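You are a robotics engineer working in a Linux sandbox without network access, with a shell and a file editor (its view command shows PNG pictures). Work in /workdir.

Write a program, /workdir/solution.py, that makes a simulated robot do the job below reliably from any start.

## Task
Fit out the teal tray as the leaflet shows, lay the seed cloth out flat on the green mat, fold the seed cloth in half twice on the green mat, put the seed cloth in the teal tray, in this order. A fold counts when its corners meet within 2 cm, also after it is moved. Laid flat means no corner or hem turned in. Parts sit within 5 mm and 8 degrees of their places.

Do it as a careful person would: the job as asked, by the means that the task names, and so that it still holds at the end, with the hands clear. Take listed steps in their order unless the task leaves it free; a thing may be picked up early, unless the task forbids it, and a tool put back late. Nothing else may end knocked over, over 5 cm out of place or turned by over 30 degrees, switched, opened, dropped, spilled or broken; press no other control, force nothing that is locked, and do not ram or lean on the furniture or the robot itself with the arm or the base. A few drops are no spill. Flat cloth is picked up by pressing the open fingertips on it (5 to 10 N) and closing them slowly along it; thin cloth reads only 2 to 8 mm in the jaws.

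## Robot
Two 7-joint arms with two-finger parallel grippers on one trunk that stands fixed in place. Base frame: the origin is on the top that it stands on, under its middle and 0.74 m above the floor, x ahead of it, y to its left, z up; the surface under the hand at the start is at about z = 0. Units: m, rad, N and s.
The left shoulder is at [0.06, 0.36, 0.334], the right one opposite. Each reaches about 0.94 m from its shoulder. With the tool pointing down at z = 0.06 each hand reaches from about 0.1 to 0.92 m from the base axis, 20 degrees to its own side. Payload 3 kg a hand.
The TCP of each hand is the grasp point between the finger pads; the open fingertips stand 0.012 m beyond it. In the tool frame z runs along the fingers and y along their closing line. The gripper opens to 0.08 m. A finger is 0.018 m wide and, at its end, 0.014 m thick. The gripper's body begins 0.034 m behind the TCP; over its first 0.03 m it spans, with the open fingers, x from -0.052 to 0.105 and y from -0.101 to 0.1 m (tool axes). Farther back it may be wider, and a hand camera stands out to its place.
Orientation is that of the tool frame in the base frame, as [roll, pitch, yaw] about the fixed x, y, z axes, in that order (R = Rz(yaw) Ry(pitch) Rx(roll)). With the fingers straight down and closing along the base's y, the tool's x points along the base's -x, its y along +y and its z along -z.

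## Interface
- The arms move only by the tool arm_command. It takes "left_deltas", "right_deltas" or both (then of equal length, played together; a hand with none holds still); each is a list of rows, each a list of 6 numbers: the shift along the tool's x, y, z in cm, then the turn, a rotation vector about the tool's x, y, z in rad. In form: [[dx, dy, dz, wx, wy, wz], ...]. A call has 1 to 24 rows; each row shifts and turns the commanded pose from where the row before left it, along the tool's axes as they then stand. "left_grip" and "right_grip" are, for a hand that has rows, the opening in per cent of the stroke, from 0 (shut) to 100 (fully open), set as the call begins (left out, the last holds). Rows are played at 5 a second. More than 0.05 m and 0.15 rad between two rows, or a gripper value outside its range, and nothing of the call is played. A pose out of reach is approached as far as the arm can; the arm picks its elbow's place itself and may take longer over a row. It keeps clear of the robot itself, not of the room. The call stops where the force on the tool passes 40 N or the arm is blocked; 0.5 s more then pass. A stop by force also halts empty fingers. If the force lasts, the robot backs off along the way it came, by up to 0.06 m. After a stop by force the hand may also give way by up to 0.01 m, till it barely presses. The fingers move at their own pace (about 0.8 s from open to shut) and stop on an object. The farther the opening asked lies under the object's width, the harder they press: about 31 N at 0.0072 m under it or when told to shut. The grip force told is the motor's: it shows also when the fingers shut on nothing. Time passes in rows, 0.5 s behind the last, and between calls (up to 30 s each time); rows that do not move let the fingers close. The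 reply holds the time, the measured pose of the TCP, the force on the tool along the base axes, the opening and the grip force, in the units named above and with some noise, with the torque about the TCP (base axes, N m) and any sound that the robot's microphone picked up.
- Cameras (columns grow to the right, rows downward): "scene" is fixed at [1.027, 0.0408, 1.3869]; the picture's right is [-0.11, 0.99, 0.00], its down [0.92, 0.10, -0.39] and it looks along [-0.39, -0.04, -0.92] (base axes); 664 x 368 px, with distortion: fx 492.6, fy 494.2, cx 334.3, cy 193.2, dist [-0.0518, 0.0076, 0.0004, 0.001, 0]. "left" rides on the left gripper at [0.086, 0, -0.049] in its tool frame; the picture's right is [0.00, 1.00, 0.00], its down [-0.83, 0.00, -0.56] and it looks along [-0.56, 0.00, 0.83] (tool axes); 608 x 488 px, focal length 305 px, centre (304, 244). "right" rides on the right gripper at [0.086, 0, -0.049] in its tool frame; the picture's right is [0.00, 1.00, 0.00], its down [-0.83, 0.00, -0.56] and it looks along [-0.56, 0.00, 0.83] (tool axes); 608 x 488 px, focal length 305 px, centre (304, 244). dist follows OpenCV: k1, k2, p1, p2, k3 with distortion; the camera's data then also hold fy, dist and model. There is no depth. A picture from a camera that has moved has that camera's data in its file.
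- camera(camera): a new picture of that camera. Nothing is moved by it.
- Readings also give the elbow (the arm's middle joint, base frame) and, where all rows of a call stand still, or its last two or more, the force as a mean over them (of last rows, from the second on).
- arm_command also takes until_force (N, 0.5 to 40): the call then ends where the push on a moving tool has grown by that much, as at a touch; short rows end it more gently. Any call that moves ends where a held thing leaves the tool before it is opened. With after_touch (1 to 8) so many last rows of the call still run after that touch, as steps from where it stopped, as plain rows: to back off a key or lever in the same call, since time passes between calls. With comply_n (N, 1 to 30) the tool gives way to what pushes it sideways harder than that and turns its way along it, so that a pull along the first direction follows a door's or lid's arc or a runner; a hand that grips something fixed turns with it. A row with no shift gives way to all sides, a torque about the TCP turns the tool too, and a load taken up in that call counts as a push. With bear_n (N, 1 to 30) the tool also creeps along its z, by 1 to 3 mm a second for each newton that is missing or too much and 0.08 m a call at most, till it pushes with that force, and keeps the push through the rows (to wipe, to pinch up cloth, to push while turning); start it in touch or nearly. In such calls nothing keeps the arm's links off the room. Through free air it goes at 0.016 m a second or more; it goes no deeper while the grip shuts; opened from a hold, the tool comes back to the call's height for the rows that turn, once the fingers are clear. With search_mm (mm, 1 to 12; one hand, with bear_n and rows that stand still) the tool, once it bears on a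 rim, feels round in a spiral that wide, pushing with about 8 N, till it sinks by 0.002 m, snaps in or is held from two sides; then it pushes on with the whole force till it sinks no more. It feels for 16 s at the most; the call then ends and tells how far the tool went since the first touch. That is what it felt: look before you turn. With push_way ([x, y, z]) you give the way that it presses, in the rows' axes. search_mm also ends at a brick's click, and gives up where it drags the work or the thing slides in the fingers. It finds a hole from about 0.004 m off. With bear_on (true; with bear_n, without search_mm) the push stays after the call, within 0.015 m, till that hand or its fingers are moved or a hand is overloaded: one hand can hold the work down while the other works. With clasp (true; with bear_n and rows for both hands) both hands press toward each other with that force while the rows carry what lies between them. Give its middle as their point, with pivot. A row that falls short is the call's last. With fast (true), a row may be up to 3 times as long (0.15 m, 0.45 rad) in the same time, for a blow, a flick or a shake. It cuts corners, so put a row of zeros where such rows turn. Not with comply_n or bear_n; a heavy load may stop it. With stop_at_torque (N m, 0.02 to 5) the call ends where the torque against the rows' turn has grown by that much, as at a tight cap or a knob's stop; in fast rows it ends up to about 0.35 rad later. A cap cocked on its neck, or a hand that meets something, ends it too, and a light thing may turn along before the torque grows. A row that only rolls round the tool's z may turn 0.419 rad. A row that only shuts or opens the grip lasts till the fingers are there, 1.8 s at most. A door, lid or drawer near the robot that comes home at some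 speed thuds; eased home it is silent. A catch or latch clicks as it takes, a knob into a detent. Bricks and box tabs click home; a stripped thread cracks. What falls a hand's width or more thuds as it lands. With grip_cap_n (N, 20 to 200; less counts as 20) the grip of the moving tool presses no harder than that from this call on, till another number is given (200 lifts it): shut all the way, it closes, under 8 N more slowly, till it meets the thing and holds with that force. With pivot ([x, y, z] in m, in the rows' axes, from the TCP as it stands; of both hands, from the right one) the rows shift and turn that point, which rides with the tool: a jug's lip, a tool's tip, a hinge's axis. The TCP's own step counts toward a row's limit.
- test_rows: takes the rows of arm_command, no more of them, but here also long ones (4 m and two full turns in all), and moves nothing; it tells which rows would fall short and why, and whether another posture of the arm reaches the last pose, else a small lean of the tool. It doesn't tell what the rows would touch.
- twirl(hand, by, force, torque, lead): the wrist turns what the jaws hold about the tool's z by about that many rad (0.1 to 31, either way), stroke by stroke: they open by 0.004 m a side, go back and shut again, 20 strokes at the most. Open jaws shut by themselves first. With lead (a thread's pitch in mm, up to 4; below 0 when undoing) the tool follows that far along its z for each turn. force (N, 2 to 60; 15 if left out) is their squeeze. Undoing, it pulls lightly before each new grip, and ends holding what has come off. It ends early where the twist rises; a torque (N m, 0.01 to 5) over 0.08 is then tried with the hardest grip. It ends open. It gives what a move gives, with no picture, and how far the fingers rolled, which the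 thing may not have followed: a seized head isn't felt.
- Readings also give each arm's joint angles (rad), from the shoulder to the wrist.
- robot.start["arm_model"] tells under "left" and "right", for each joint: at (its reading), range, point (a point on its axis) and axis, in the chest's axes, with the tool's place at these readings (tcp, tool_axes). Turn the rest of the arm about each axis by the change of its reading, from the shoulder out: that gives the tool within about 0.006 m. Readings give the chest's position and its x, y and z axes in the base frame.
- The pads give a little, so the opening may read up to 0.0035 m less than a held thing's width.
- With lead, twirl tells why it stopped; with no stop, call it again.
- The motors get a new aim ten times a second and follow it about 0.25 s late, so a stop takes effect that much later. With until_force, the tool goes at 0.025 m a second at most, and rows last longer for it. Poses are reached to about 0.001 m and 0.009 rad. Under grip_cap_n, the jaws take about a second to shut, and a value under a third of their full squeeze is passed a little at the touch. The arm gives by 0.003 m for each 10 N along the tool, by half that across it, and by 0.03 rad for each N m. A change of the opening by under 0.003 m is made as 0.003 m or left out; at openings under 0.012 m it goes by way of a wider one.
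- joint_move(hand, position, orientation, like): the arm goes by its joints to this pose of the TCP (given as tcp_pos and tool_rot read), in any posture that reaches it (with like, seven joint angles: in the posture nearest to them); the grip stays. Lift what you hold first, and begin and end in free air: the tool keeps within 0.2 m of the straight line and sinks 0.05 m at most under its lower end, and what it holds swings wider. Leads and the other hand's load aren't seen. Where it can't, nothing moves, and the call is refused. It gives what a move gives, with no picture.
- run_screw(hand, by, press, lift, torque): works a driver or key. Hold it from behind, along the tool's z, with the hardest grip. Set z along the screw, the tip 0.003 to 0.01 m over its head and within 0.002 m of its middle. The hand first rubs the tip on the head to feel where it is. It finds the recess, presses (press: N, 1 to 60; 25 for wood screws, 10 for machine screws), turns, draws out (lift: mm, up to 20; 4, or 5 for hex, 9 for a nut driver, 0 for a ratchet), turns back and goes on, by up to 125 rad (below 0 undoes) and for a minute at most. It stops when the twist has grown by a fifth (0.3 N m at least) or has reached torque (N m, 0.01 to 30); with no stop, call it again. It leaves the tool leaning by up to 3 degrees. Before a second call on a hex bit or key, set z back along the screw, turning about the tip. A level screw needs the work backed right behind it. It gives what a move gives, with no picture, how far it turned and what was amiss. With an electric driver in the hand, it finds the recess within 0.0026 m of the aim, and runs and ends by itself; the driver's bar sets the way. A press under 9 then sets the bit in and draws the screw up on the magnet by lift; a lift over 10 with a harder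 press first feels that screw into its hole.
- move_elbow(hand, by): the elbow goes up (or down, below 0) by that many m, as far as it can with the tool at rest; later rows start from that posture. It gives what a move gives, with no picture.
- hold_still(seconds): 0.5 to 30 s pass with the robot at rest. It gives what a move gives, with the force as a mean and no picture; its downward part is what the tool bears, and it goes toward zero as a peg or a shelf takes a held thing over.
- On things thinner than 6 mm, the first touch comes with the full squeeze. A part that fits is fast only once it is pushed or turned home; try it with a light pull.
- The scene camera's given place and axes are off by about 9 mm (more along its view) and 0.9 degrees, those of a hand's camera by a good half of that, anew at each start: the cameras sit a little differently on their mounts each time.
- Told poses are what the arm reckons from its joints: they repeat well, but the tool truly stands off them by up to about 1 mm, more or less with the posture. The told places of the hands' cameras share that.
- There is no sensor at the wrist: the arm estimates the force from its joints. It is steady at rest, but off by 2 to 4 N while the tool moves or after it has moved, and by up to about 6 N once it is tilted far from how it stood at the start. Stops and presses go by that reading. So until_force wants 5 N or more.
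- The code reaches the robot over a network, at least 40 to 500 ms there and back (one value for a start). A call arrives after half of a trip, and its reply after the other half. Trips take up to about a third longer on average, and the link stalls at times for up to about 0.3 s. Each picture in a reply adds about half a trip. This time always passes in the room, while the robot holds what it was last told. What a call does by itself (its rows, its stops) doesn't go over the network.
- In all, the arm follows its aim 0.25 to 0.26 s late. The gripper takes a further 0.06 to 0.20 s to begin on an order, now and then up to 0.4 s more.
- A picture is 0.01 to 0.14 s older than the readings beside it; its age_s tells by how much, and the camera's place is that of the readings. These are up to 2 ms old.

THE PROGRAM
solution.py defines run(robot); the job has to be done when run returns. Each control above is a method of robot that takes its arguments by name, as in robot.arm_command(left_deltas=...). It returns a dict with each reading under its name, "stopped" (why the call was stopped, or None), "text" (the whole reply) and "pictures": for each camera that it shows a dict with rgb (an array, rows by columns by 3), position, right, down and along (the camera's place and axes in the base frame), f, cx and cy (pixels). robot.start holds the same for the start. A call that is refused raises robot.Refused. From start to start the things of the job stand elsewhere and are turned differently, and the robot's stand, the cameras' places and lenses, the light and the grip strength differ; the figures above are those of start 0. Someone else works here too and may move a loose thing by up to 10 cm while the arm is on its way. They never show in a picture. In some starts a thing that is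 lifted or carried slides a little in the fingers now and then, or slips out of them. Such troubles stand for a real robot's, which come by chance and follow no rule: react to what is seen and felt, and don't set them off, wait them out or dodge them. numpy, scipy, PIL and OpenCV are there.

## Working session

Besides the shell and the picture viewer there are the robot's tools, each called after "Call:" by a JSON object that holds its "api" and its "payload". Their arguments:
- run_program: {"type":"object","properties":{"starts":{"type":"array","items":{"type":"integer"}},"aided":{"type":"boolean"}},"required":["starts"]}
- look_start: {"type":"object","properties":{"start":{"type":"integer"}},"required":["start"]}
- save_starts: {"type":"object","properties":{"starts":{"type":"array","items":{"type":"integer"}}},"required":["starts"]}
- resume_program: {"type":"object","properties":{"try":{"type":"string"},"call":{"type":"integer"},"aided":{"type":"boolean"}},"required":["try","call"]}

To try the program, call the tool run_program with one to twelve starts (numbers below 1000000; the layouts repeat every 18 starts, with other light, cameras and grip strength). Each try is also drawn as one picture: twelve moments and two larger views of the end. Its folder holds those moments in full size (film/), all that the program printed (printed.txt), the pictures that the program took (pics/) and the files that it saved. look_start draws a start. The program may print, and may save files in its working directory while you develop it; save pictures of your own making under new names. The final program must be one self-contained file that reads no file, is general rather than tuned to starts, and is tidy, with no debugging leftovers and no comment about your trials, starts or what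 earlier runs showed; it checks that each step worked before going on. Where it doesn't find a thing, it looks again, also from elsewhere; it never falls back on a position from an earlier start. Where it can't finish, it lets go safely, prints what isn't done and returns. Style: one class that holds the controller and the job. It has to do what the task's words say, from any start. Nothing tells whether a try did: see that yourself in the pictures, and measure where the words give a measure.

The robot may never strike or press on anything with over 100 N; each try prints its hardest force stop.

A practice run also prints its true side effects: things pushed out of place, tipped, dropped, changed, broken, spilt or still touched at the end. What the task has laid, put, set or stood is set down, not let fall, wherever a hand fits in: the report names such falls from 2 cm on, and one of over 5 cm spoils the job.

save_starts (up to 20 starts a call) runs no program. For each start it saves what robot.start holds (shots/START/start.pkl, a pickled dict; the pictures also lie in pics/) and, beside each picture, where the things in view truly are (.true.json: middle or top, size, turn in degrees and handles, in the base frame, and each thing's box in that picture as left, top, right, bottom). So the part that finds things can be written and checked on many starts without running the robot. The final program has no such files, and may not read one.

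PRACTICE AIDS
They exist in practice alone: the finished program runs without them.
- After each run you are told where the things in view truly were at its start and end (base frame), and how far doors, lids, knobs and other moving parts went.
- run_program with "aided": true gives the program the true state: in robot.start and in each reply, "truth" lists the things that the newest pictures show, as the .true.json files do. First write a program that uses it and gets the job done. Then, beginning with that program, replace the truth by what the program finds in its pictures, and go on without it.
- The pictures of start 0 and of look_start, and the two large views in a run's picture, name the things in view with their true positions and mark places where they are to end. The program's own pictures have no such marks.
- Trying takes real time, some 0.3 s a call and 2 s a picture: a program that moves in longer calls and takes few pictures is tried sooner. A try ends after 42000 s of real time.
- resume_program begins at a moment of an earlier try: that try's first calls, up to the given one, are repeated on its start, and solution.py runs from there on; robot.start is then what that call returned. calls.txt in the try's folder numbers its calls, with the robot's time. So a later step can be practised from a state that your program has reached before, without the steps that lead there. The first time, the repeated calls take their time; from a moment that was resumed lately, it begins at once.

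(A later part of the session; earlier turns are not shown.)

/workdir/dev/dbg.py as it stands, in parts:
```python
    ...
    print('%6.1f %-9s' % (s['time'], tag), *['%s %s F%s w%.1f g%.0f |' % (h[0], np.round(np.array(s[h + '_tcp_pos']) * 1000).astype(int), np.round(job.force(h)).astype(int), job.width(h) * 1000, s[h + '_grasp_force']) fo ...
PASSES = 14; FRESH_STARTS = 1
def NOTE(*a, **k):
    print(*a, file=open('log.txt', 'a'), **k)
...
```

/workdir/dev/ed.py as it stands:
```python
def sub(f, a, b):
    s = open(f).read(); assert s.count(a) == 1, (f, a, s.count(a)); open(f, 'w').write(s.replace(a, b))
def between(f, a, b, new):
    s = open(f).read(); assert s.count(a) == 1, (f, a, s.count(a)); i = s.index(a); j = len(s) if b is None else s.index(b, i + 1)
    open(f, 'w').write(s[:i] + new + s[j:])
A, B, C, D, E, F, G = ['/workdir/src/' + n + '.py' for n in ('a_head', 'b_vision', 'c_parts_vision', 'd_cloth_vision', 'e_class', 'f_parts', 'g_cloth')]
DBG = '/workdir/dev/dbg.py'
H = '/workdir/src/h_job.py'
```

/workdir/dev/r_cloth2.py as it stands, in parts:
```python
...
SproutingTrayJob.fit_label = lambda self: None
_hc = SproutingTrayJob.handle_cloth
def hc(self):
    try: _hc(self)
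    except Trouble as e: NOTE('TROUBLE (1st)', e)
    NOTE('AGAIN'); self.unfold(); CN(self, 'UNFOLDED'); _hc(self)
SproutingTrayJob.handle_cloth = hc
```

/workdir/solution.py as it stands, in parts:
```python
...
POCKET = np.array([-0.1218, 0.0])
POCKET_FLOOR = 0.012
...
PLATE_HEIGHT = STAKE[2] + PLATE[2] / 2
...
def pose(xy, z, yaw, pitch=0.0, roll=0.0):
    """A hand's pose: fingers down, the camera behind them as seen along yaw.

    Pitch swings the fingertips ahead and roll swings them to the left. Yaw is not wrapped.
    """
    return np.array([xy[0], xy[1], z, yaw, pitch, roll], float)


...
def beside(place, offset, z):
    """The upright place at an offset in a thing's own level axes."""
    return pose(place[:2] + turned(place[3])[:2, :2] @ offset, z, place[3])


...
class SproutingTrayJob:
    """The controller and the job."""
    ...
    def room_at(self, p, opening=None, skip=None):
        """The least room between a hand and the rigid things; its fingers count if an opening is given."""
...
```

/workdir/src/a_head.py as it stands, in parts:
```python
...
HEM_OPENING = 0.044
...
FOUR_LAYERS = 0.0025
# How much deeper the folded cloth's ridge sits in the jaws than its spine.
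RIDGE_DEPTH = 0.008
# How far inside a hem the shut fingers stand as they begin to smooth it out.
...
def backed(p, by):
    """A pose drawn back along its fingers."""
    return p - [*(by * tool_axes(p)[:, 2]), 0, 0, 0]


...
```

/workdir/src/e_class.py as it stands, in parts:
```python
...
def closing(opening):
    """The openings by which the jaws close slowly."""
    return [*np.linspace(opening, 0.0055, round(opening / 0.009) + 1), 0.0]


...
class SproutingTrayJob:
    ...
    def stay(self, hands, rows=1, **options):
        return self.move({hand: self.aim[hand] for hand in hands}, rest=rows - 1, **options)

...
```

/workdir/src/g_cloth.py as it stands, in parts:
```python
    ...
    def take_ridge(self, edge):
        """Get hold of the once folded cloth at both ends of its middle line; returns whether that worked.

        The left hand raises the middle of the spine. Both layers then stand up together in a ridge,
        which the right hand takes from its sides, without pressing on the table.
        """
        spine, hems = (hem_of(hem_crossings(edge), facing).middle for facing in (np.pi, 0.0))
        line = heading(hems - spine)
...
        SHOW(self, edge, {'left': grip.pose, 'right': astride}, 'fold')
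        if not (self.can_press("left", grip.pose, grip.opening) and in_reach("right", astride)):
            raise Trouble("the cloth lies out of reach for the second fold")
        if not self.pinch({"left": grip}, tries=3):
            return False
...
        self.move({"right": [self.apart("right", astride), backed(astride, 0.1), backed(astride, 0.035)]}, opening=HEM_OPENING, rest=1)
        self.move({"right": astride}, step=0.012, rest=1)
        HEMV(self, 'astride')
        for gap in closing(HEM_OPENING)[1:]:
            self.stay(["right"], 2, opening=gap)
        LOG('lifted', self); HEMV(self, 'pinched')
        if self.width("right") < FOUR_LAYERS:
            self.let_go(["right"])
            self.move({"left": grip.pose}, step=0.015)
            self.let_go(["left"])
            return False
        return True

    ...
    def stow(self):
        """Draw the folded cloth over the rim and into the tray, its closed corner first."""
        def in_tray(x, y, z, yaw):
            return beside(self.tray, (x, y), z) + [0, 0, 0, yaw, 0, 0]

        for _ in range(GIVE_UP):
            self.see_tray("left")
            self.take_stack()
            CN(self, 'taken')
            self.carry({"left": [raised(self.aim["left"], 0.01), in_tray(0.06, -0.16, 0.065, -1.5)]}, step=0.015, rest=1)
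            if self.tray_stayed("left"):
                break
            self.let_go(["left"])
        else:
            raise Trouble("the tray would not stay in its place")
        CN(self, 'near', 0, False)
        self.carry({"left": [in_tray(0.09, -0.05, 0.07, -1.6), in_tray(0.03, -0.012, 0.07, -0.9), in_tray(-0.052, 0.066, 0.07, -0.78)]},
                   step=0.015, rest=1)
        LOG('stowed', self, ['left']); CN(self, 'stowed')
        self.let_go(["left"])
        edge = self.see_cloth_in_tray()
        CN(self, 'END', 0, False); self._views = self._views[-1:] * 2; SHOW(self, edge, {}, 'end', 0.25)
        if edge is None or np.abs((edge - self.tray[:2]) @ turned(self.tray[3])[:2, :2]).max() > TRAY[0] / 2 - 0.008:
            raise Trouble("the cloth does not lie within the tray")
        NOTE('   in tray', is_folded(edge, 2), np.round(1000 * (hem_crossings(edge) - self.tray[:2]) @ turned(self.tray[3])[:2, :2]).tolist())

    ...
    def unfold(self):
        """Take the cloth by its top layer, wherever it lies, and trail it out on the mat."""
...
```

View /workdir/v/a.png

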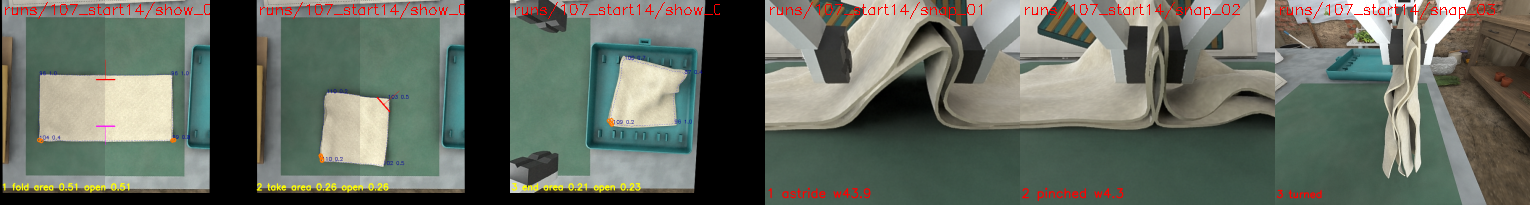

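```bash
cd /workdir && python3 - <<'E'
import numpy as np, solution as S
from solution import *
job = SproutingTrayJob.__new__(SproutingTrayJob)
job.mat = np.array([0.51,0.005,0,0.38]); job.leaflet=None; job.board=None; job.laths=[]
job.tray = pose((0.52,0.325),0.0155,0.0); job.label = beside(job.tray, POCKET, POCKET_FLOOR + PLATE_HEIGHT)
def it(x,y,z,yaw,pitch,roll): return beside(job.tray,(x,y),z)+[0,0,0,yaw,pitch,roll]
for z in (0.045,0.05,0.055):
    for pitch in (0,0.2):
        print(z, pitch, [(roll, round(1000*job.room_at(it(-0.052,0.066,z,-0.78,pitch,roll),0.03))) for roll in (-0.35,-0.25,0,0.25,0.35)])
E
```

```text
0.045 0 [(-0.35, 11), (-0.25, 9), (0, -4), (0.25, 0), (0.35, -3)]
0.045 0.2 [(-0.35, 14), (-0.25, 8), (0, 1), (0.25, 3), (0.35, 2)]
0.05 0 [(-0.35, 16), (-0.25, 14), (0, -4), (0.25, 0), (0.35, 0)]
0.05 0.2 [(-0.35, 16), (-0.25, 13), (0, 1), (0.25, 3), (0.35, 2)]
0.055 0 [(-0.35, 20), (-0.25, 16), (0, -4), (0.25, 0), (0.35, 0)]
0.055 0.2 [(-0.35, 18), (-0.25, 14), (0, 1), (0.25, 3), (0.35, 2)]
```

```bash
cd /workdir && python3 - <<'E' && dev/build.sh r_twice
import sys; sys.path.insert(0,'dev')
from ed import *
sub(G, '''        def in_tray(x, y, z, yaw):
            return beside(self.tray, (x, y), z) + [0, 0, 0, yaw, 0, 0]''', '''        def in_tray(x, y, z, yaw, roll=0.0):
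            return beside(self.tray, (x, y), z) + [0, 0, 0, yaw, 0, roll]''')
sub(G, "in_tray(0.06, -0.16, 0.065, -1.5)", "in_tray(0.06, -0.16, 0.058, -1.5)")
sub(G, '''[in_tray(0.09, -0.05, 0.07, -1.6), in_tray(0.03, -0.012, 0.07, -0.9), in_tray(-0.052, 0.066, 0.07, -0.78)]},
                   step=0.015, rest=1)''', '''[in_tray(0.09, -0.05, 0.056, -1.6), in_tray(0.03, -0.012, 0.052, -0.9, -0.25),
                             in_tray(-0.052, 0.066, 0.048, -0.78, -0.3)]}, step=0.015, rest=1)''')
sub(G, "backed(astride, 0.035)]}, opening=HEM_OPENING", "backed(astride, 0.035)]}, opening=RIDGE_OPENING")
sub(G, "for gap in closing(HEM_OPENING)[1:]:\n            self.stay([\"right\"]", "for gap in closing(RIDGE_OPENING)[1:]:\n            self.stay([\"right\"]")
sub(A, '''# How much deeper the folded cloth's ridge sits in the jaws than its spine.
''', '''# The opening that straddles the folded cloth's ridge, and how much deeper than the spine that then sits in the jaws.
RIDGE_OPENING = 0.06
''')
sub(DBG, "FRESH_STARTS = 1", "FRESH_STARTS = 2")
open('dev/r_twice.py','w').write('''
_hc = SproutingTrayJob.handle_cloth
def handle_cloth(self):
    _hc(self); NOTE('ROUND DONE'); self.unfold(); NOTE('UNFOLDED'); _hc(self); NOTE('ROUND DONE')
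SproutingTrayJob.handle_cloth = handle_cloth
''')
E
```

```text
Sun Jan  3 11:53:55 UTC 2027
```

```bash
cd /workdir && ls && ls -la solution.py && python -c "import ast;ast.parse(open('solution.py').read());print('ok')" && cat dev/r_twice.py && wc -l src/*.py && cat src/h_job.py
```

```text
__pycache__
dev
pics
runs
shots
solution.py
src
start0
v
-rw-r--r-- 1 agent agent 100331 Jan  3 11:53 solution.py
ok

_hc = SproutingTrayJob.handle_cloth
def handle_cloth(self):
    _hc(self); NOTE('ROUND DONE'); self.unfold(); NOTE('UNFOLDED'); _hc(self); NOTE('ROUND DONE')
SproutingTrayJob.handle_cloth = handle_cloth
  187 src/a_head.py
  167 src/b_vision.py
  161 src/c_parts_vision.py
  220 src/d_cloth_vision.py
  234 src/e_class.py
  340 src/f_parts.py
  441 src/g_cloth.py
   47 src/h_job.py
 1797 total

    # ------------------------------------------------------------ the job

    def handle_cloth(self):
        """Lay the cloth flat, fold it and put it in the tray; what comes out badly is begun afresh."""
        for remaining in reversed(range(FRESH_STARTS)):
            self.done, self.misses = 1, []
            edge = self.lay_flat()
            try:
                self.done = 2
                self.fold(edge)
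                self.done = 3
                self.stow()
                self.done = 4
                return
            except Trouble as trouble:
                NOTE('TROUBLE', trouble)
                if not remaining:
                    raise
                self.unfold()

    def withdraw(self):
        """Set down whatever a hand still holds, and take both hands clear."""
        holding = [hand for hand in HANDS if self.holds(hand) and self.state[hand + "_grasp_force"] > 2]
        if holding and self.mat is not None:
            hand, other = holding[0], OTHER[holding[0]]
            self.stay([other], 1, opening=STROKE)
            self.move({other: [self.apart(other), self.rest_pose(other)]})
            self.set_down(hand)
        self.rise(HANDS)
        self.stay(HANDS, 2, opening=STROKE)

    def work(self):
        try:
            self.survey()
            self.fit_laths()
            self.fit_label()
            self.rise(HANDS)
            NOTE('PARTS DONE')
            self.handle_cloth()
        except (Trouble, self.robot.Refused) as trouble:
            print(f"Stopped, because {trouble}. Not done: {'; '.join(STEPS[self.done:])}.")
        self.withdraw()


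def run(robot):
    SproutingTrayJob(robot).work()
```

```bash
cd /workdir && cat src/g_cloth.py
```

```text
    # ------------------------------------------------------------ handling the cloth

    def watch_pose(self, hand):
        return camera_pose(self.mat[:2] + [0.0, 0.2 * SIDE[hand]], 0.41, -SIDE[hand] * np.pi / 2, -0.05)

    def rest_pose(self, hand):
        return pose(self.mat[:2] + [-0.05, 0.38 * SIDE[hand]], 0.3, -SIDE[hand] * np.pi / 2)

    def apart(self, hand, p=None):
        """A pose above a low one, and to the hand's own side of it: the way on which two hands pass each other."""
        p = self.aim[hand] if p is None else p
        return pose(p[:2] + [0.0, 0.1 * SIDE[hand]], 0.22, *p[3:]) if p[2] < 0.2 else p

    def see_cloth(self):
        self.move({hand: [self.apart(hand), self.watch_pose(hand)] for hand in HANDS}, opening=STROKE)
        views = [self.look(hand) for hand in HANDS]
        self.unwind()
        self.leaflet = locate_leaflet(views, self.mat) or self.leaflet
        edge = cloth_outline(views, self.mat, self.leaflet)
        if edge is None:
            raise Trouble("the cloth was not found")
        return edge

    def can_press(self, hand, p, opening):
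        on_table = np.abs(p[1] - self.mat[1]) < 0.2 and p[0] < self.mat[0] + 0.2
        return (on_table and in_reach(hand, p) and np.linalg.norm(p[:2] - shoulder(hand)) > STIFF_RANGE
                and self.room_at(p, opening) > 0.003)

    def can_pinch(self, grips):
        """Whether both hands can make their pinches at once."""
        gap = min(gap_between(*(grips[hand].stages[k][0] for hand in HANDS)) for k in (0, -1))
        return gap > 0.015 and all(self.can_press(hand, grip.pose, grip.opening) for hand, grip in grips.items())

    def grips_at(self, hand, edge, tip):
        """The ways in which a hand can pinch a tip of the cloth, each with a cost."""
        grips = []
        for sign in (1, -1):
            near, hem, far = edge[(tip.index + sign * np.array([4, 10, 22])) % len(edge)]
            inward = sign * left_of(unit(far - near))
            width = chord(edge, hem, inward)
            for yaw in heading(far - near) + np.pi * np.arange(-2, 3):
                grips.append((0.0, hem_grip(hem, inward, yaw) if width > 0.03 else
                              plain_grip(hem + inward * width / 2, yaw, edge)))
        for yaw in heading(tip.inward) + np.pi * np.arange(-2, 3):
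            grips.append((0.5 * (tip.angle > 75), plain_grip(tip.point + 0.022 * tip.inward, yaw, edge)))
        return [(cost + sum(0.6 for p in self.misses if np.linalg.norm((p - grip.pose)[:4] * [1, 1, 0, 0.03]) < 0.012), grip)
                for cost, grip in grips if self.can_press(hand, grip.pose, grip.opening)]

    def press(self, poses, force):
        """Bring the fingertips down from just above their poses until they press on the cloth."""
        self.move(poses, step=0.013)
        self.stay(poses, 6, bear_n=force)
        LOG('pressed', self)

    def gather(self, grips, force):
        """Press the open fingertips on the cloth, close them slowly along it and lift a little."""
        pressing = {hand: grip for hand, grip in grips.items() if not grip.astride}
        for hand in grips.keys() - pressing.keys():
            self.lower(hand, raised(grips[hand].pose, -0.0088), 0.008)
            for _, gap in grips[hand].stages[1:]:
                self.stay([hand], 1, opening=gap)
        if pressing:
            self.press({hand: grip.pose for hand, grip in pressing.items()}, force)
        for stage in zip(*(grip.stages[1:] for grip in pressing.values())):
            self.move({hand: pose(p, self.aim[hand][2], *p[3:]) for hand, (p, _) in zip(pressing, stage)}, step=0.0112, rest=1,
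                      bear_n=force, **{hand + "_grip": 100 * gap / STROKE for hand, (_, gap) in zip(pressing, stage)})
            if any(np.linalg.norm(self.force(hand)) > 25 for hand in pressing) or "limit" in (self.state["stopped"] or ""):
                break
        LOG('pinch', self)
        self.stay(grips, 2, opening=0.0)
        self.move({hand: raised(self.aim[hand], 0.015) for hand in grips}, opening=0.0, rest=1)
        LOG('lifted', self)

    def pinch(self, grips, least=0.0008, tries=1, helped=False, force=8):
        """Pinch the cloth up with one hand or both; returns whether they hold enough of it.

        A hand that has no grip to make is taken out of the way, unless it helps.
        """
        paths = {} if helped else {hand: [self.rest_pose(hand)] * 2 for hand in HANDS}
        paths.update({hand: [self.apart(hand, grip.pose), raised(grip.pose, 0.12)] for hand, grip in grips.items()})
        self.move(paths)
        missed = grips
        for _ in range(tries):
            self.move({hand: raised(grip.pose, 0.025) for hand, grip in missed.items()}, rest=1,
                      **{hand + "_grip": 100 * grip.opening / STROKE for hand, grip in missed.items()})
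            if any(np.linalg.norm((self.aim[hand] - grip.pose)[:2]) > 0.006 for hand, grip in missed.items()):
                NOTE('   NOT THERE')
                break
            self.gather(missed, force)
            missed = {hand: grip for hand, grip in grips.items() if self.width(hand) < least}
            if not missed:
                return True
        self.misses += [grip.pose for grip in missed.values()]
        self.let_go(grips)
        return False

    def let_go(self, hands, lift=0.1):
        self.stay(hands, 1, opening=0.03)
        self.move({hand: raised(self.aim[hand], lift) for hand in hands}, rest=1)

    def sweep(self, hem, outward):
        """Smooth a hem out to a point: one finger pins the cloth while the opening jaws slide the other over it."""
        options = [(abs(yaw - self.aim[hand][3]) + 8 * np.linalg.norm(hem - self.aim[hand][:2]), hand, stroke_to(hem, outward, yaw))
                   for hand in HANDS for yaw in heading(outward) + np.pi * np.arange(-2.5, 3)]
        options = [(cost, hand, stroke) for cost, hand, stroke in options if all(self.can_press(hand, *stage) for stage in stroke)]
        if not options:
            NOTE('   no sweep', hem, outward)
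            return
        _, hand, stroke = min(options, key=lambda option: option[0])
        start = stroke[0][0]
        self.rise([OTHER[hand]])
        self.move({OTHER[hand]: self.rest_pose(OTHER[hand])})
        self.move({hand: [pose(self.aim[hand], max(self.aim[hand][2], 0.12), *self.aim[hand][3:]), raised(start, 0.1), raised(start, 0.035)]}, opening=0.0)
        self.press({hand: raised(start, 0.009)}, 6)
        for p, opening in stroke[1:]:
            self.move({hand: pose(p, self.aim[hand][2], *p[3:])}, step=0.0135, rest=1, opening=opening, bear_n=6)
        LOG('swept', self, [hand])
        self.move({hand: raised(self.aim[hand], 0.04)}, rest=1)

    # ------------------------------------------------------------ laying the cloth flat

    def choose_tip(self, edge):
        """The grip for one hand on the tip that sticks out most."""
        options = [(cost - 12 * np.linalg.norm(tip.point - edge.mean(0)) - 4 * tip.point[0] + 0.01 * tip.angle
                    + 0.4 * (way(grip.pose[3]) @ tip.inward < 0) + 0.1 * abs(grip.pose[3] + SIDE[hand] * 2.3)
                    - 6 * SIDE[hand] * self.mat[1], hand, grip)
                   for tip in cloth_tips(edge) for hand in HANDS for cost, grip in self.grips_at(hand, edge, tip)]
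        if not options:
            raise Trouble("no part of the cloth can be reached")
        _, hand, grip = min(options, key=lambda option: option[0])
        return {hand: grip}

    def choose_pair(self, edge, held):
        """The grips for both hands on the most promising two tips, or None."""
        pairs = [(pair_worth(edge, a, b, held), a, b) for a, b in combinations(cloth_tips(edge), 2)]
        best, choice = 0.25, None
        for worth, a, b in sorted(pairs, key=lambda pair: -pair[0]):
            for on_left, on_right in ((a, b), (b, a)) if worth > best else ():
                swing = wrap(np.pi / 2 - heading(on_left.point - on_right.point))
                for (cost_l, left), (cost_r, right) in product(self.grips_at("left", edge, on_left),
                                                               self.grips_at("right", edge, on_right)):
                    askew = abs(left.pose[3] + swing + np.pi / 2) + abs(right.pose[3] + swing - np.pi / 2)
                    score = worth - 0.3 * (cost_l + cost_r) - 0.07 * askew - 0.03 * abs(swing)
                    if score > best and abs(swing) < 2.0 and self.can_pinch({"left": left, "right": right}):
                        best, choice = score, {"left": left, "right": right}
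        return choice

    def whole_hem(self, shape):
        """The grips for both hands near the ends of a straight hem of full length, or None."""
        options = []
        for k, order, insets in product(range(4), (1, -1), product((0.02, 0.035, 0.05, 0.065), repeat=2)):
            along, length = unit(shape.sides[k]), shape.lengths[k]
            swing = wrap(np.pi / 2 - heading(order * along))
            askew = np.abs(unit(shape.sides[[k - 1, (k + 1) % 4]]) @ along).sum()
            if abs(length - CLOTH) < 0.018 and shape.dents[k][0] < 0.02 and askew < 0.45 and abs(swing) < 2.0:
                grips = {hand: hem_grip(shape.corners[k] + (length / 2 + order * SIDE[hand] * (length / 2 - inset)) * along,
                                        left_of(along), -swing - SIDE[hand] * np.pi / 2) for hand, inset in zip(HANDS, insets)}
                options.append((askew + 0.2 * abs(swing) + 5 * sum(insets), grips))
        return next((grips for _, grips in sorted(options, key=lambda option: option[0]) if self.can_pinch(grips)), None)

    def trail(self, hand):
        """Let the cloth hang from one hand, and trail it across the mat; returns where it was let go."""
        side, mat = SIDE[hand], self.mat[:2]
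        yaw = -side * 2.6
        self.move({OTHER[hand]: self.rest_pose(OTHER[hand])})
        start, end = mat + [0.18, 0.16 * side], mat + [-0.08, -0.15 * side]
        self.carry({hand: [raised(self.aim[hand], 0.04), pose(mat, 0.3, yaw), leaning(start, 0.43, yaw, 0.25)]}, rest=3)
        self.carry({hand: [pose(end + 0.15 * (start - end), 0.05, yaw), pose(end, 0.028, -side * np.pi)]}, step=0.03)
        self.let_go([hand])
        return [end]

    def spread(self):
        """Let the cloth hang taut between both hands, and draw it on to the mat; returns where it was let go.

        It is drawn in over the table's edge, which keeps the trailing hem from tucking under.
        """
        left, right = self.aim["left"], self.aim["right"]
        middle, span = (left[:2] + right[:2]) / 2, np.linalg.norm(left[:2] - right[:2])
        start = heading(left - right)
        swing = wrap(np.pi / 2 - start)
        askew = {hand: np.clip(self.aim[hand][3] + swing + SIDE[hand] * np.pi / 2, -1.5, 1.5) for hand in HANDS}

        def line(ahead, z, width, share, lean=0.0):
            return {hand: leaning(self.mat[:2] + [ahead, SIDE[hand] * width / 2], z,
                                  share * askew[hand] - SIDE[hand] * np.pi / 2, lean) for hand in HANDS}

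        share = next((k for k in (1.0, 0.7, 0.4) if gap_between(*line(0.0, 0.4, span, k).values()) > 0.03), 0.0)
        top = line(0.03, 0.38, span, share)
        self.carry({hand: [pose(middle + k * (self.mat[:2] + [0.03, 0.0] - middle) + SIDE[hand] * span / 2 * way(start + k * swing),
                                0.03 + 0.35 * k ** 0.7, self.aim[hand][3] + k * (top[hand][3] - self.aim[hand][3]))
                           for k in (0.03, 0.25, 0.5, 0.75, 1.0)] for hand in HANDS})
        LOG('up', self)
        self.carry(line(0.03, 0.38, 1.4 * CLOTH, share), step=0.01, until_force=5)
        LOG('stretched', self)
        span = min(self.aim["left"][1] - self.aim["right"][1] - 0.005, CLOTH + 0.015)
        ends = product(np.arange(-0.105 if span < CLOTH else -0.045, -0.04, 0.005), (0.0, -0.15, -0.3))
        end, lean = next(((ahead, lean) for ahead, lean in ends
                          if min(map(self.room_at, line(ahead, 0.018, span, share, lean).values())) > 0.008), (-0.04, 0.0))
        self.carry(line(0.25, 0.34, span, share, 0.35), step=0.025, rest=2)
        self.carry({hand: [line(ahead, z, span, share, tilt)[hand]
                           for ahead, z, tilt in ((0.25, 0.24, 0.35), (0.2, 0.17, 0.35), (end + 0.06, 0.045, 0.0))]
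                    for hand in HANDS}, step=0.025)
        self.carry(line(end, 0.018, span, share, lean), step=0.015)
        LOG('laid', self)
        held = [self.aim[hand][:2] for hand in HANDS]
        self.let_go(HANDS, 0.13)
        return held

    def smooth(self, edge):
        """Sweep out the rolled hems and corners of an open cloth, as long as that helps; returns its outline after that."""
        tried, areas = [], []
        for _ in range(SWEEPS):
            shape = shape_of(edge)
            areas.append(shape.area)
            flaws = [(hem, outward) for hem, outward in flaws_of(shape)
                     if not any(np.linalg.norm(hem - old) < 0.06 and outward @ old_way > 0.9 for old, old_way in tried)]
            if not flaws or not is_open(shape) or lies_flat(shape) or (len(areas) > 4 and areas[-1] < areas[-5] + 0.01):
                break
            SHOW(self, edge, {'left': stroke_to(*flaws[0], heading(flaws[0][1]) + np.pi / 2)[-1][0]}, 'sweep')
            tried.append(flaws[0])
            self.sweep(*flaws[0])
            edge = self.see_cloth()
        return edge

    def lay_flat(self):
        """Open the cloth out pass by pass; returns its outline once it lies flat."""
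        held, areas = [], []
        for _ in range(PASSES):
            edge = self.smooth(self.see_cloth())
            shape = shape_of(edge)
            if lies_flat(shape):
                SHOW(self, edge, {}, 'FLAT')
                return edge
            areas.append(shape.area)
            stuck = len(areas) > 7 or (len(areas) > 3 and max(areas[-4:]) < min(0.65, areas[-4] + 0.05))
            grips = self.whole_hem(shape) if shape.area > 0.7 and not stuck and not self.misses else None
            grips = grips or (self.choose_pair(edge, held) if shape.area > 0.19 and not stuck else None)
            grips = grips or self.choose_tip(edge)
            SHOW(self, edge, {h: g.pose for h, g in grips.items()})
            if not self.pinch(grips):
                continue
            self.misses = []
            try:
                held = self.spread() if len(grips) == 2 else self.trail(*grips)
            except Trouble:
                LOG('slip', self)
                held = self.recover_cloth()
            if len(held) < 2:
                areas = []
        raise Trouble("the cloth would not lie flat")

    def recover_cloth(self):
        """After a slip or a stop, trail the cloth out with a hand that still holds it, or at least set it down on the mat."""
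        holding = [hand for hand in HANDS if self.holds(hand) and self.width(hand) < 0.02]
        if holding:
            hand = min(holding, key=self.width)
            self.stay([OTHER[hand]], 1, opening=STROKE)
            with suppress(Trouble):
                return self.trail(hand)
            self.set_down(hand)
        self.let_go(HANDS)
        return []

    # ------------------------------------------------------------ folding the cloth

    def fold_once(self, edge):
        """Lift the cloth by both ends of its middle line till the halves hang together, and draw it on to the mat.

        Where the cloth is out of square, the line is turned to bring its corners nearer together.
        Returns whether the hands got hold of it.
        """
        corners = hem_crossings(edge)
        left, right = (hem_of(corners, SIDE[hand] * np.pi / 2).middle for hand in HANDS)
        middle, line = (left + right) / 2, heading(left - right) + 0.7 * skew_of(edge) / CLOTH
        reach = (edge[np.abs(cross(way(line), edge - middle)) < 0.015] - middle) @ way(line)
        middle = middle + (reach.max() + reach.min()) / 2 * way(line)
        span = np.ptp(reach) - 0.04

        def through(*stops):
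            return {hand: [leaning(self.mat[:2] + [ahead, SIDE[hand] * span / 2], z, -SIDE[hand] * np.pi / 2, lean)
                           for ahead, z, lean in stops] for hand in HANDS}

        grips = {hand: plain_grip(middle + SIDE[hand] * span / 2 * way(line), line - np.pi * (hand == "left")) for hand in HANDS}
        SHOW(self, edge, {h: g.pose for h, g in grips.items()}, 'fold')
        if not self.can_pinch(grips):
            raise Trouble("the cloth lies out of reach for the first fold")
        if not self.pinch(grips, tries=3):
            return False
        CN(self, 'pinched')
        self.carry({hand: raised(self.aim[hand], 0.06) for hand in HANDS}, step=0.015)
        self.carry(through((0.12, 0.2, 0.0), (0.25, 0.19, 0.3), (0.25, 0.11, 0.3)), step=0.02, rest=2)
        CN(self, 'up')
        self.carry(through((0.2, 0.075, 0.3), (0.02, 0.035, 0.0), (-0.03, 0.022, 0.0)), step=0.015)
        CN(self, 'laid')
        self.let_go(HANDS)
        return True

    def take_ridge(self, edge):
        """Get hold of the once folded cloth at both ends of its middle line; returns whether that worked.

        The left hand raises the middle of the spine. Both layers then stand up together in a ridge,
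        which the right hand takes from its sides, without pressing on the table.
        """
        spine, hems = (hem_of(hem_crossings(edge), facing).middle for facing in (np.pi, 0.0))
        line = heading(hems - spine)
        grip = plain_grip(spine + 0.011 * way(line), line, pitch=0.36)
        astride = pose(spine + 0.122 * way(line), 0.029, line + np.pi, 0.5)
        SHOW(self, edge, {'left': grip.pose, 'right': astride}, 'fold')
        if not (self.can_press("left", grip.pose, grip.opening) and in_reach("right", astride)):
            raise Trouble("the cloth lies out of reach for the second fold")
        if not self.pinch({"left": grip}, tries=3):
            return False
        self.carry({"left": pose(grip.pose, 0.07, line, 0.5)}, step=0.01, rest=1)
        self.move({"right": [self.apart("right", astride), backed(astride, 0.1), backed(astride, 0.035)]}, opening=RIDGE_OPENING, rest=1)
        self.move({"right": astride}, step=0.012, rest=1)
        HEMV(self, 'astride')
        for gap in closing(RIDGE_OPENING)[1:]:
            self.stay(["right"], 2, opening=gap)
        LOG('lifted', self); HEMV(self, 'pinched')
        if self.width("right") < FOUR_LAYERS:
            self.let_go(["right"])
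            self.move({"left": grip.pose}, step=0.015)
            self.let_go(["left"])
            return False
        return True

    def fold_again(self, edge):
        """Lift the folded cloth by its middle line, turn it and draw it on to the mat; returns whether the hands got hold of it."""
        if not self.take_ridge(edge):
            return False
        left, right = self.aim["left"], self.aim["right"]
        middle, span, turn = (left + right)[:2] / 2, np.linalg.norm((left - right)[:3]) - 0.001, left[3] + np.pi / 2

        def both(point, z, yaw=0.0, lean=0.0, lying=0.0):
            poses = {hand: leaning(point + SIDE[hand] * span / 2 * left_of(way(yaw)), z, yaw - SIDE[hand] * np.pi / 2, lean)
                     + [0, 0, 0, 0, pitch, 0] for hand, pitch in zip(HANDS, (0.38, 0.3))}
            poses["left"][:3] += RIDGE_DEPTH * np.array([-lying, 0.0, 1 - lying])
            return poses

        def through(*stops):
            return {hand: [both(*stop)[hand] for stop in stops] for hand in HANDS}

        def ahead(by):
            return self.mat[:2] + [by, 0.0]

        self.carry(through((middle, 0.065, turn), (middle, 0.175, turn)), step=0.014, rest=1)
        self.carry(through(*((middle + k * (ahead(0.12) - middle), 0.175, (1 - k) * turn) for k in np.linspace(0, 1, 9)[1:])),
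                   step=0.02, rest=3)
        FULL(self, 'turned', 'right')
        self.carry(through((ahead(0.275), 0.175, 0.0, 0.3), (ahead(0.275), 0.095, 0.0, 0.3)), step=0.02, rest=2)
        self.carry(through((ahead(0.2), 0.065, 0.0, 0.3, 0.3), (ahead(0.08), 0.035, 0.0, 0.2, 0.8), (ahead(0.03), 0.027, 0.0, 0.15, 1.0)),
                   step=0.015)
        LOG('laid', self); CN(self, 'laid')
        self.let_go(HANDS)
        return True

    def fold(self, edge):
        """Fold the flat cloth twice; its middle ends as the rear left corner."""
        NOTE('   skew %.1f' % (1000 * skew_of(edge)))
        for folds, make in ((1, self.fold_once), (2, self.fold_again)):
            for _ in range(GIVE_UP):
                made = make(edge)
                edge = self.see_cloth()
                CN(self, 'FOLDED' if made else 'MISSED', 0, False)
                if made:
                    break
            if not is_folded(edge, folds):
                SHOW(self, edge, {}, 'BAD')
                raise Trouble("a fold did not come out square")

    # ------------------------------------------------------------ putting the cloth in the tray

    def take_stack(self):
        """Take the folded cloth by its closed corner, which points to the left and the rear."""
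        for _ in range(GIVE_UP):
            edge = self.see_cloth()
            corners = hem_crossings(edge)
            corner = corners[np.argmax(corners @ way(2.0))]
            inward = unit(corners.mean(0) - corner)
            grip = plain_grip(corner + 0.02 * inward, heading(inward), edge, opening=WIDE_OPENING)
            SHOW(self, edge, {'left': grip.pose}, 'take')
            if self.room_at(grip.pose, grip.opening) > 0.003 and self.pinch({"left": grip}, 0.002):
                return
        raise Trouble("the folded cloth could not be picked up")

    def stow(self):
        """Draw the folded cloth over the rim and into the tray, its closed corner first."""
        def in_tray(x, y, z, yaw, roll=0.0):
            return beside(self.tray, (x, y), z) + [0, 0, 0, yaw, 0, roll]

        for _ in range(GIVE_UP):
            self.see_tray("left")
            self.take_stack()
            CN(self, 'taken')
            self.carry({"left": [raised(self.aim["left"], 0.01), in_tray(0.06, -0.16, 0.058, -1.5)]}, step=0.015, rest=1)
            if self.tray_stayed("left"):
                break
            self.let_go(["left"])
        else:
            raise Trouble("the tray would not stay in its place")
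        CN(self, 'near', 0, False)
        self.carry({"left": [in_tray(0.09, -0.05, 0.056, -1.6), in_tray(0.03, -0.012, 0.052, -0.9, -0.25),
                             in_tray(-0.052, 0.066, 0.048, -0.78, -0.3)]}, step=0.015, rest=1)
        LOG('stowed', self, ['left']); CN(self, 'stowed')
        self.let_go(["left"])
        edge = self.see_cloth_in_tray()
        CN(self, 'END', 0, False); self._views = self._views[-1:] * 2; SHOW(self, edge, {}, 'end', 0.25)
        if edge is None or np.abs((edge - self.tray[:2]) @ turned(self.tray[3])[:2, :2]).max() > TRAY[0] / 2 - 0.008:
            raise Trouble("the cloth does not lie within the tray")
        NOTE('   in tray', is_folded(edge, 2), np.round(1000 * (hem_crossings(edge) - self.tray[:2]) @ turned(self.tray[3])[:2, :2]).tolist())

    def see_cloth_in_tray(self):
        """The outline of what lies of the cloth over the tray, or None."""
        self.move({"left": self.aim["left"]}, opening=STROKE)
        self.see_tray("left")
        self.travel("left", camera_pose(beside(self.tray, (0.0, 0.02), 0.0), 0.3, self.tray[3] - np.pi / 2, -0.3))
        return outline_in_tray(self.look("left"), self.tray)

    def unfold(self):
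        """Take the cloth by its top layer, wherever it lies, and trail it out on the mat."""
        if any(0.0008 < self.width(hand) < 0.02 for hand in HANDS) and self.recover_cloth():
            return
        for attempt in range(GIVE_UP):
            edge = self.see_cloth_in_tray()
            if edge is not None and area_of(edge) > 0.012:
                seat = min(SLOTS[1:3], key=lambda slot: abs(slot + 0.026 - cross(way(self.tray[3]), edge.mean(0) - self.tray[:2])))
                hand, place = "left", beside(self.tray, (0.04 - 0.02 * attempt, seat), 0.0)
                grip = plain_grip(place, self.tray[3] - np.pi / 2)
                grip.pose[2] += TRAY_FLOOR + LATH[2] + 0.006
            else:
                edge = self.see_cloth()
                corner = edge[np.argmax(edge @ way(-np.pi / 4))]
                hand, place = "right", corner + (0.04 + 0.015 * attempt) * unit(edge.mean(0) - corner)
                grip = plain_grip(place, np.pi / 2)
                if not self.can_press(hand, grip.pose, grip.opening):
                    return
            if self.pinch({hand: grip}):
                self.move({hand: raised(self.aim[hand], 0.2)}, step=0.025)
                self.recover_cloth()
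                return
```

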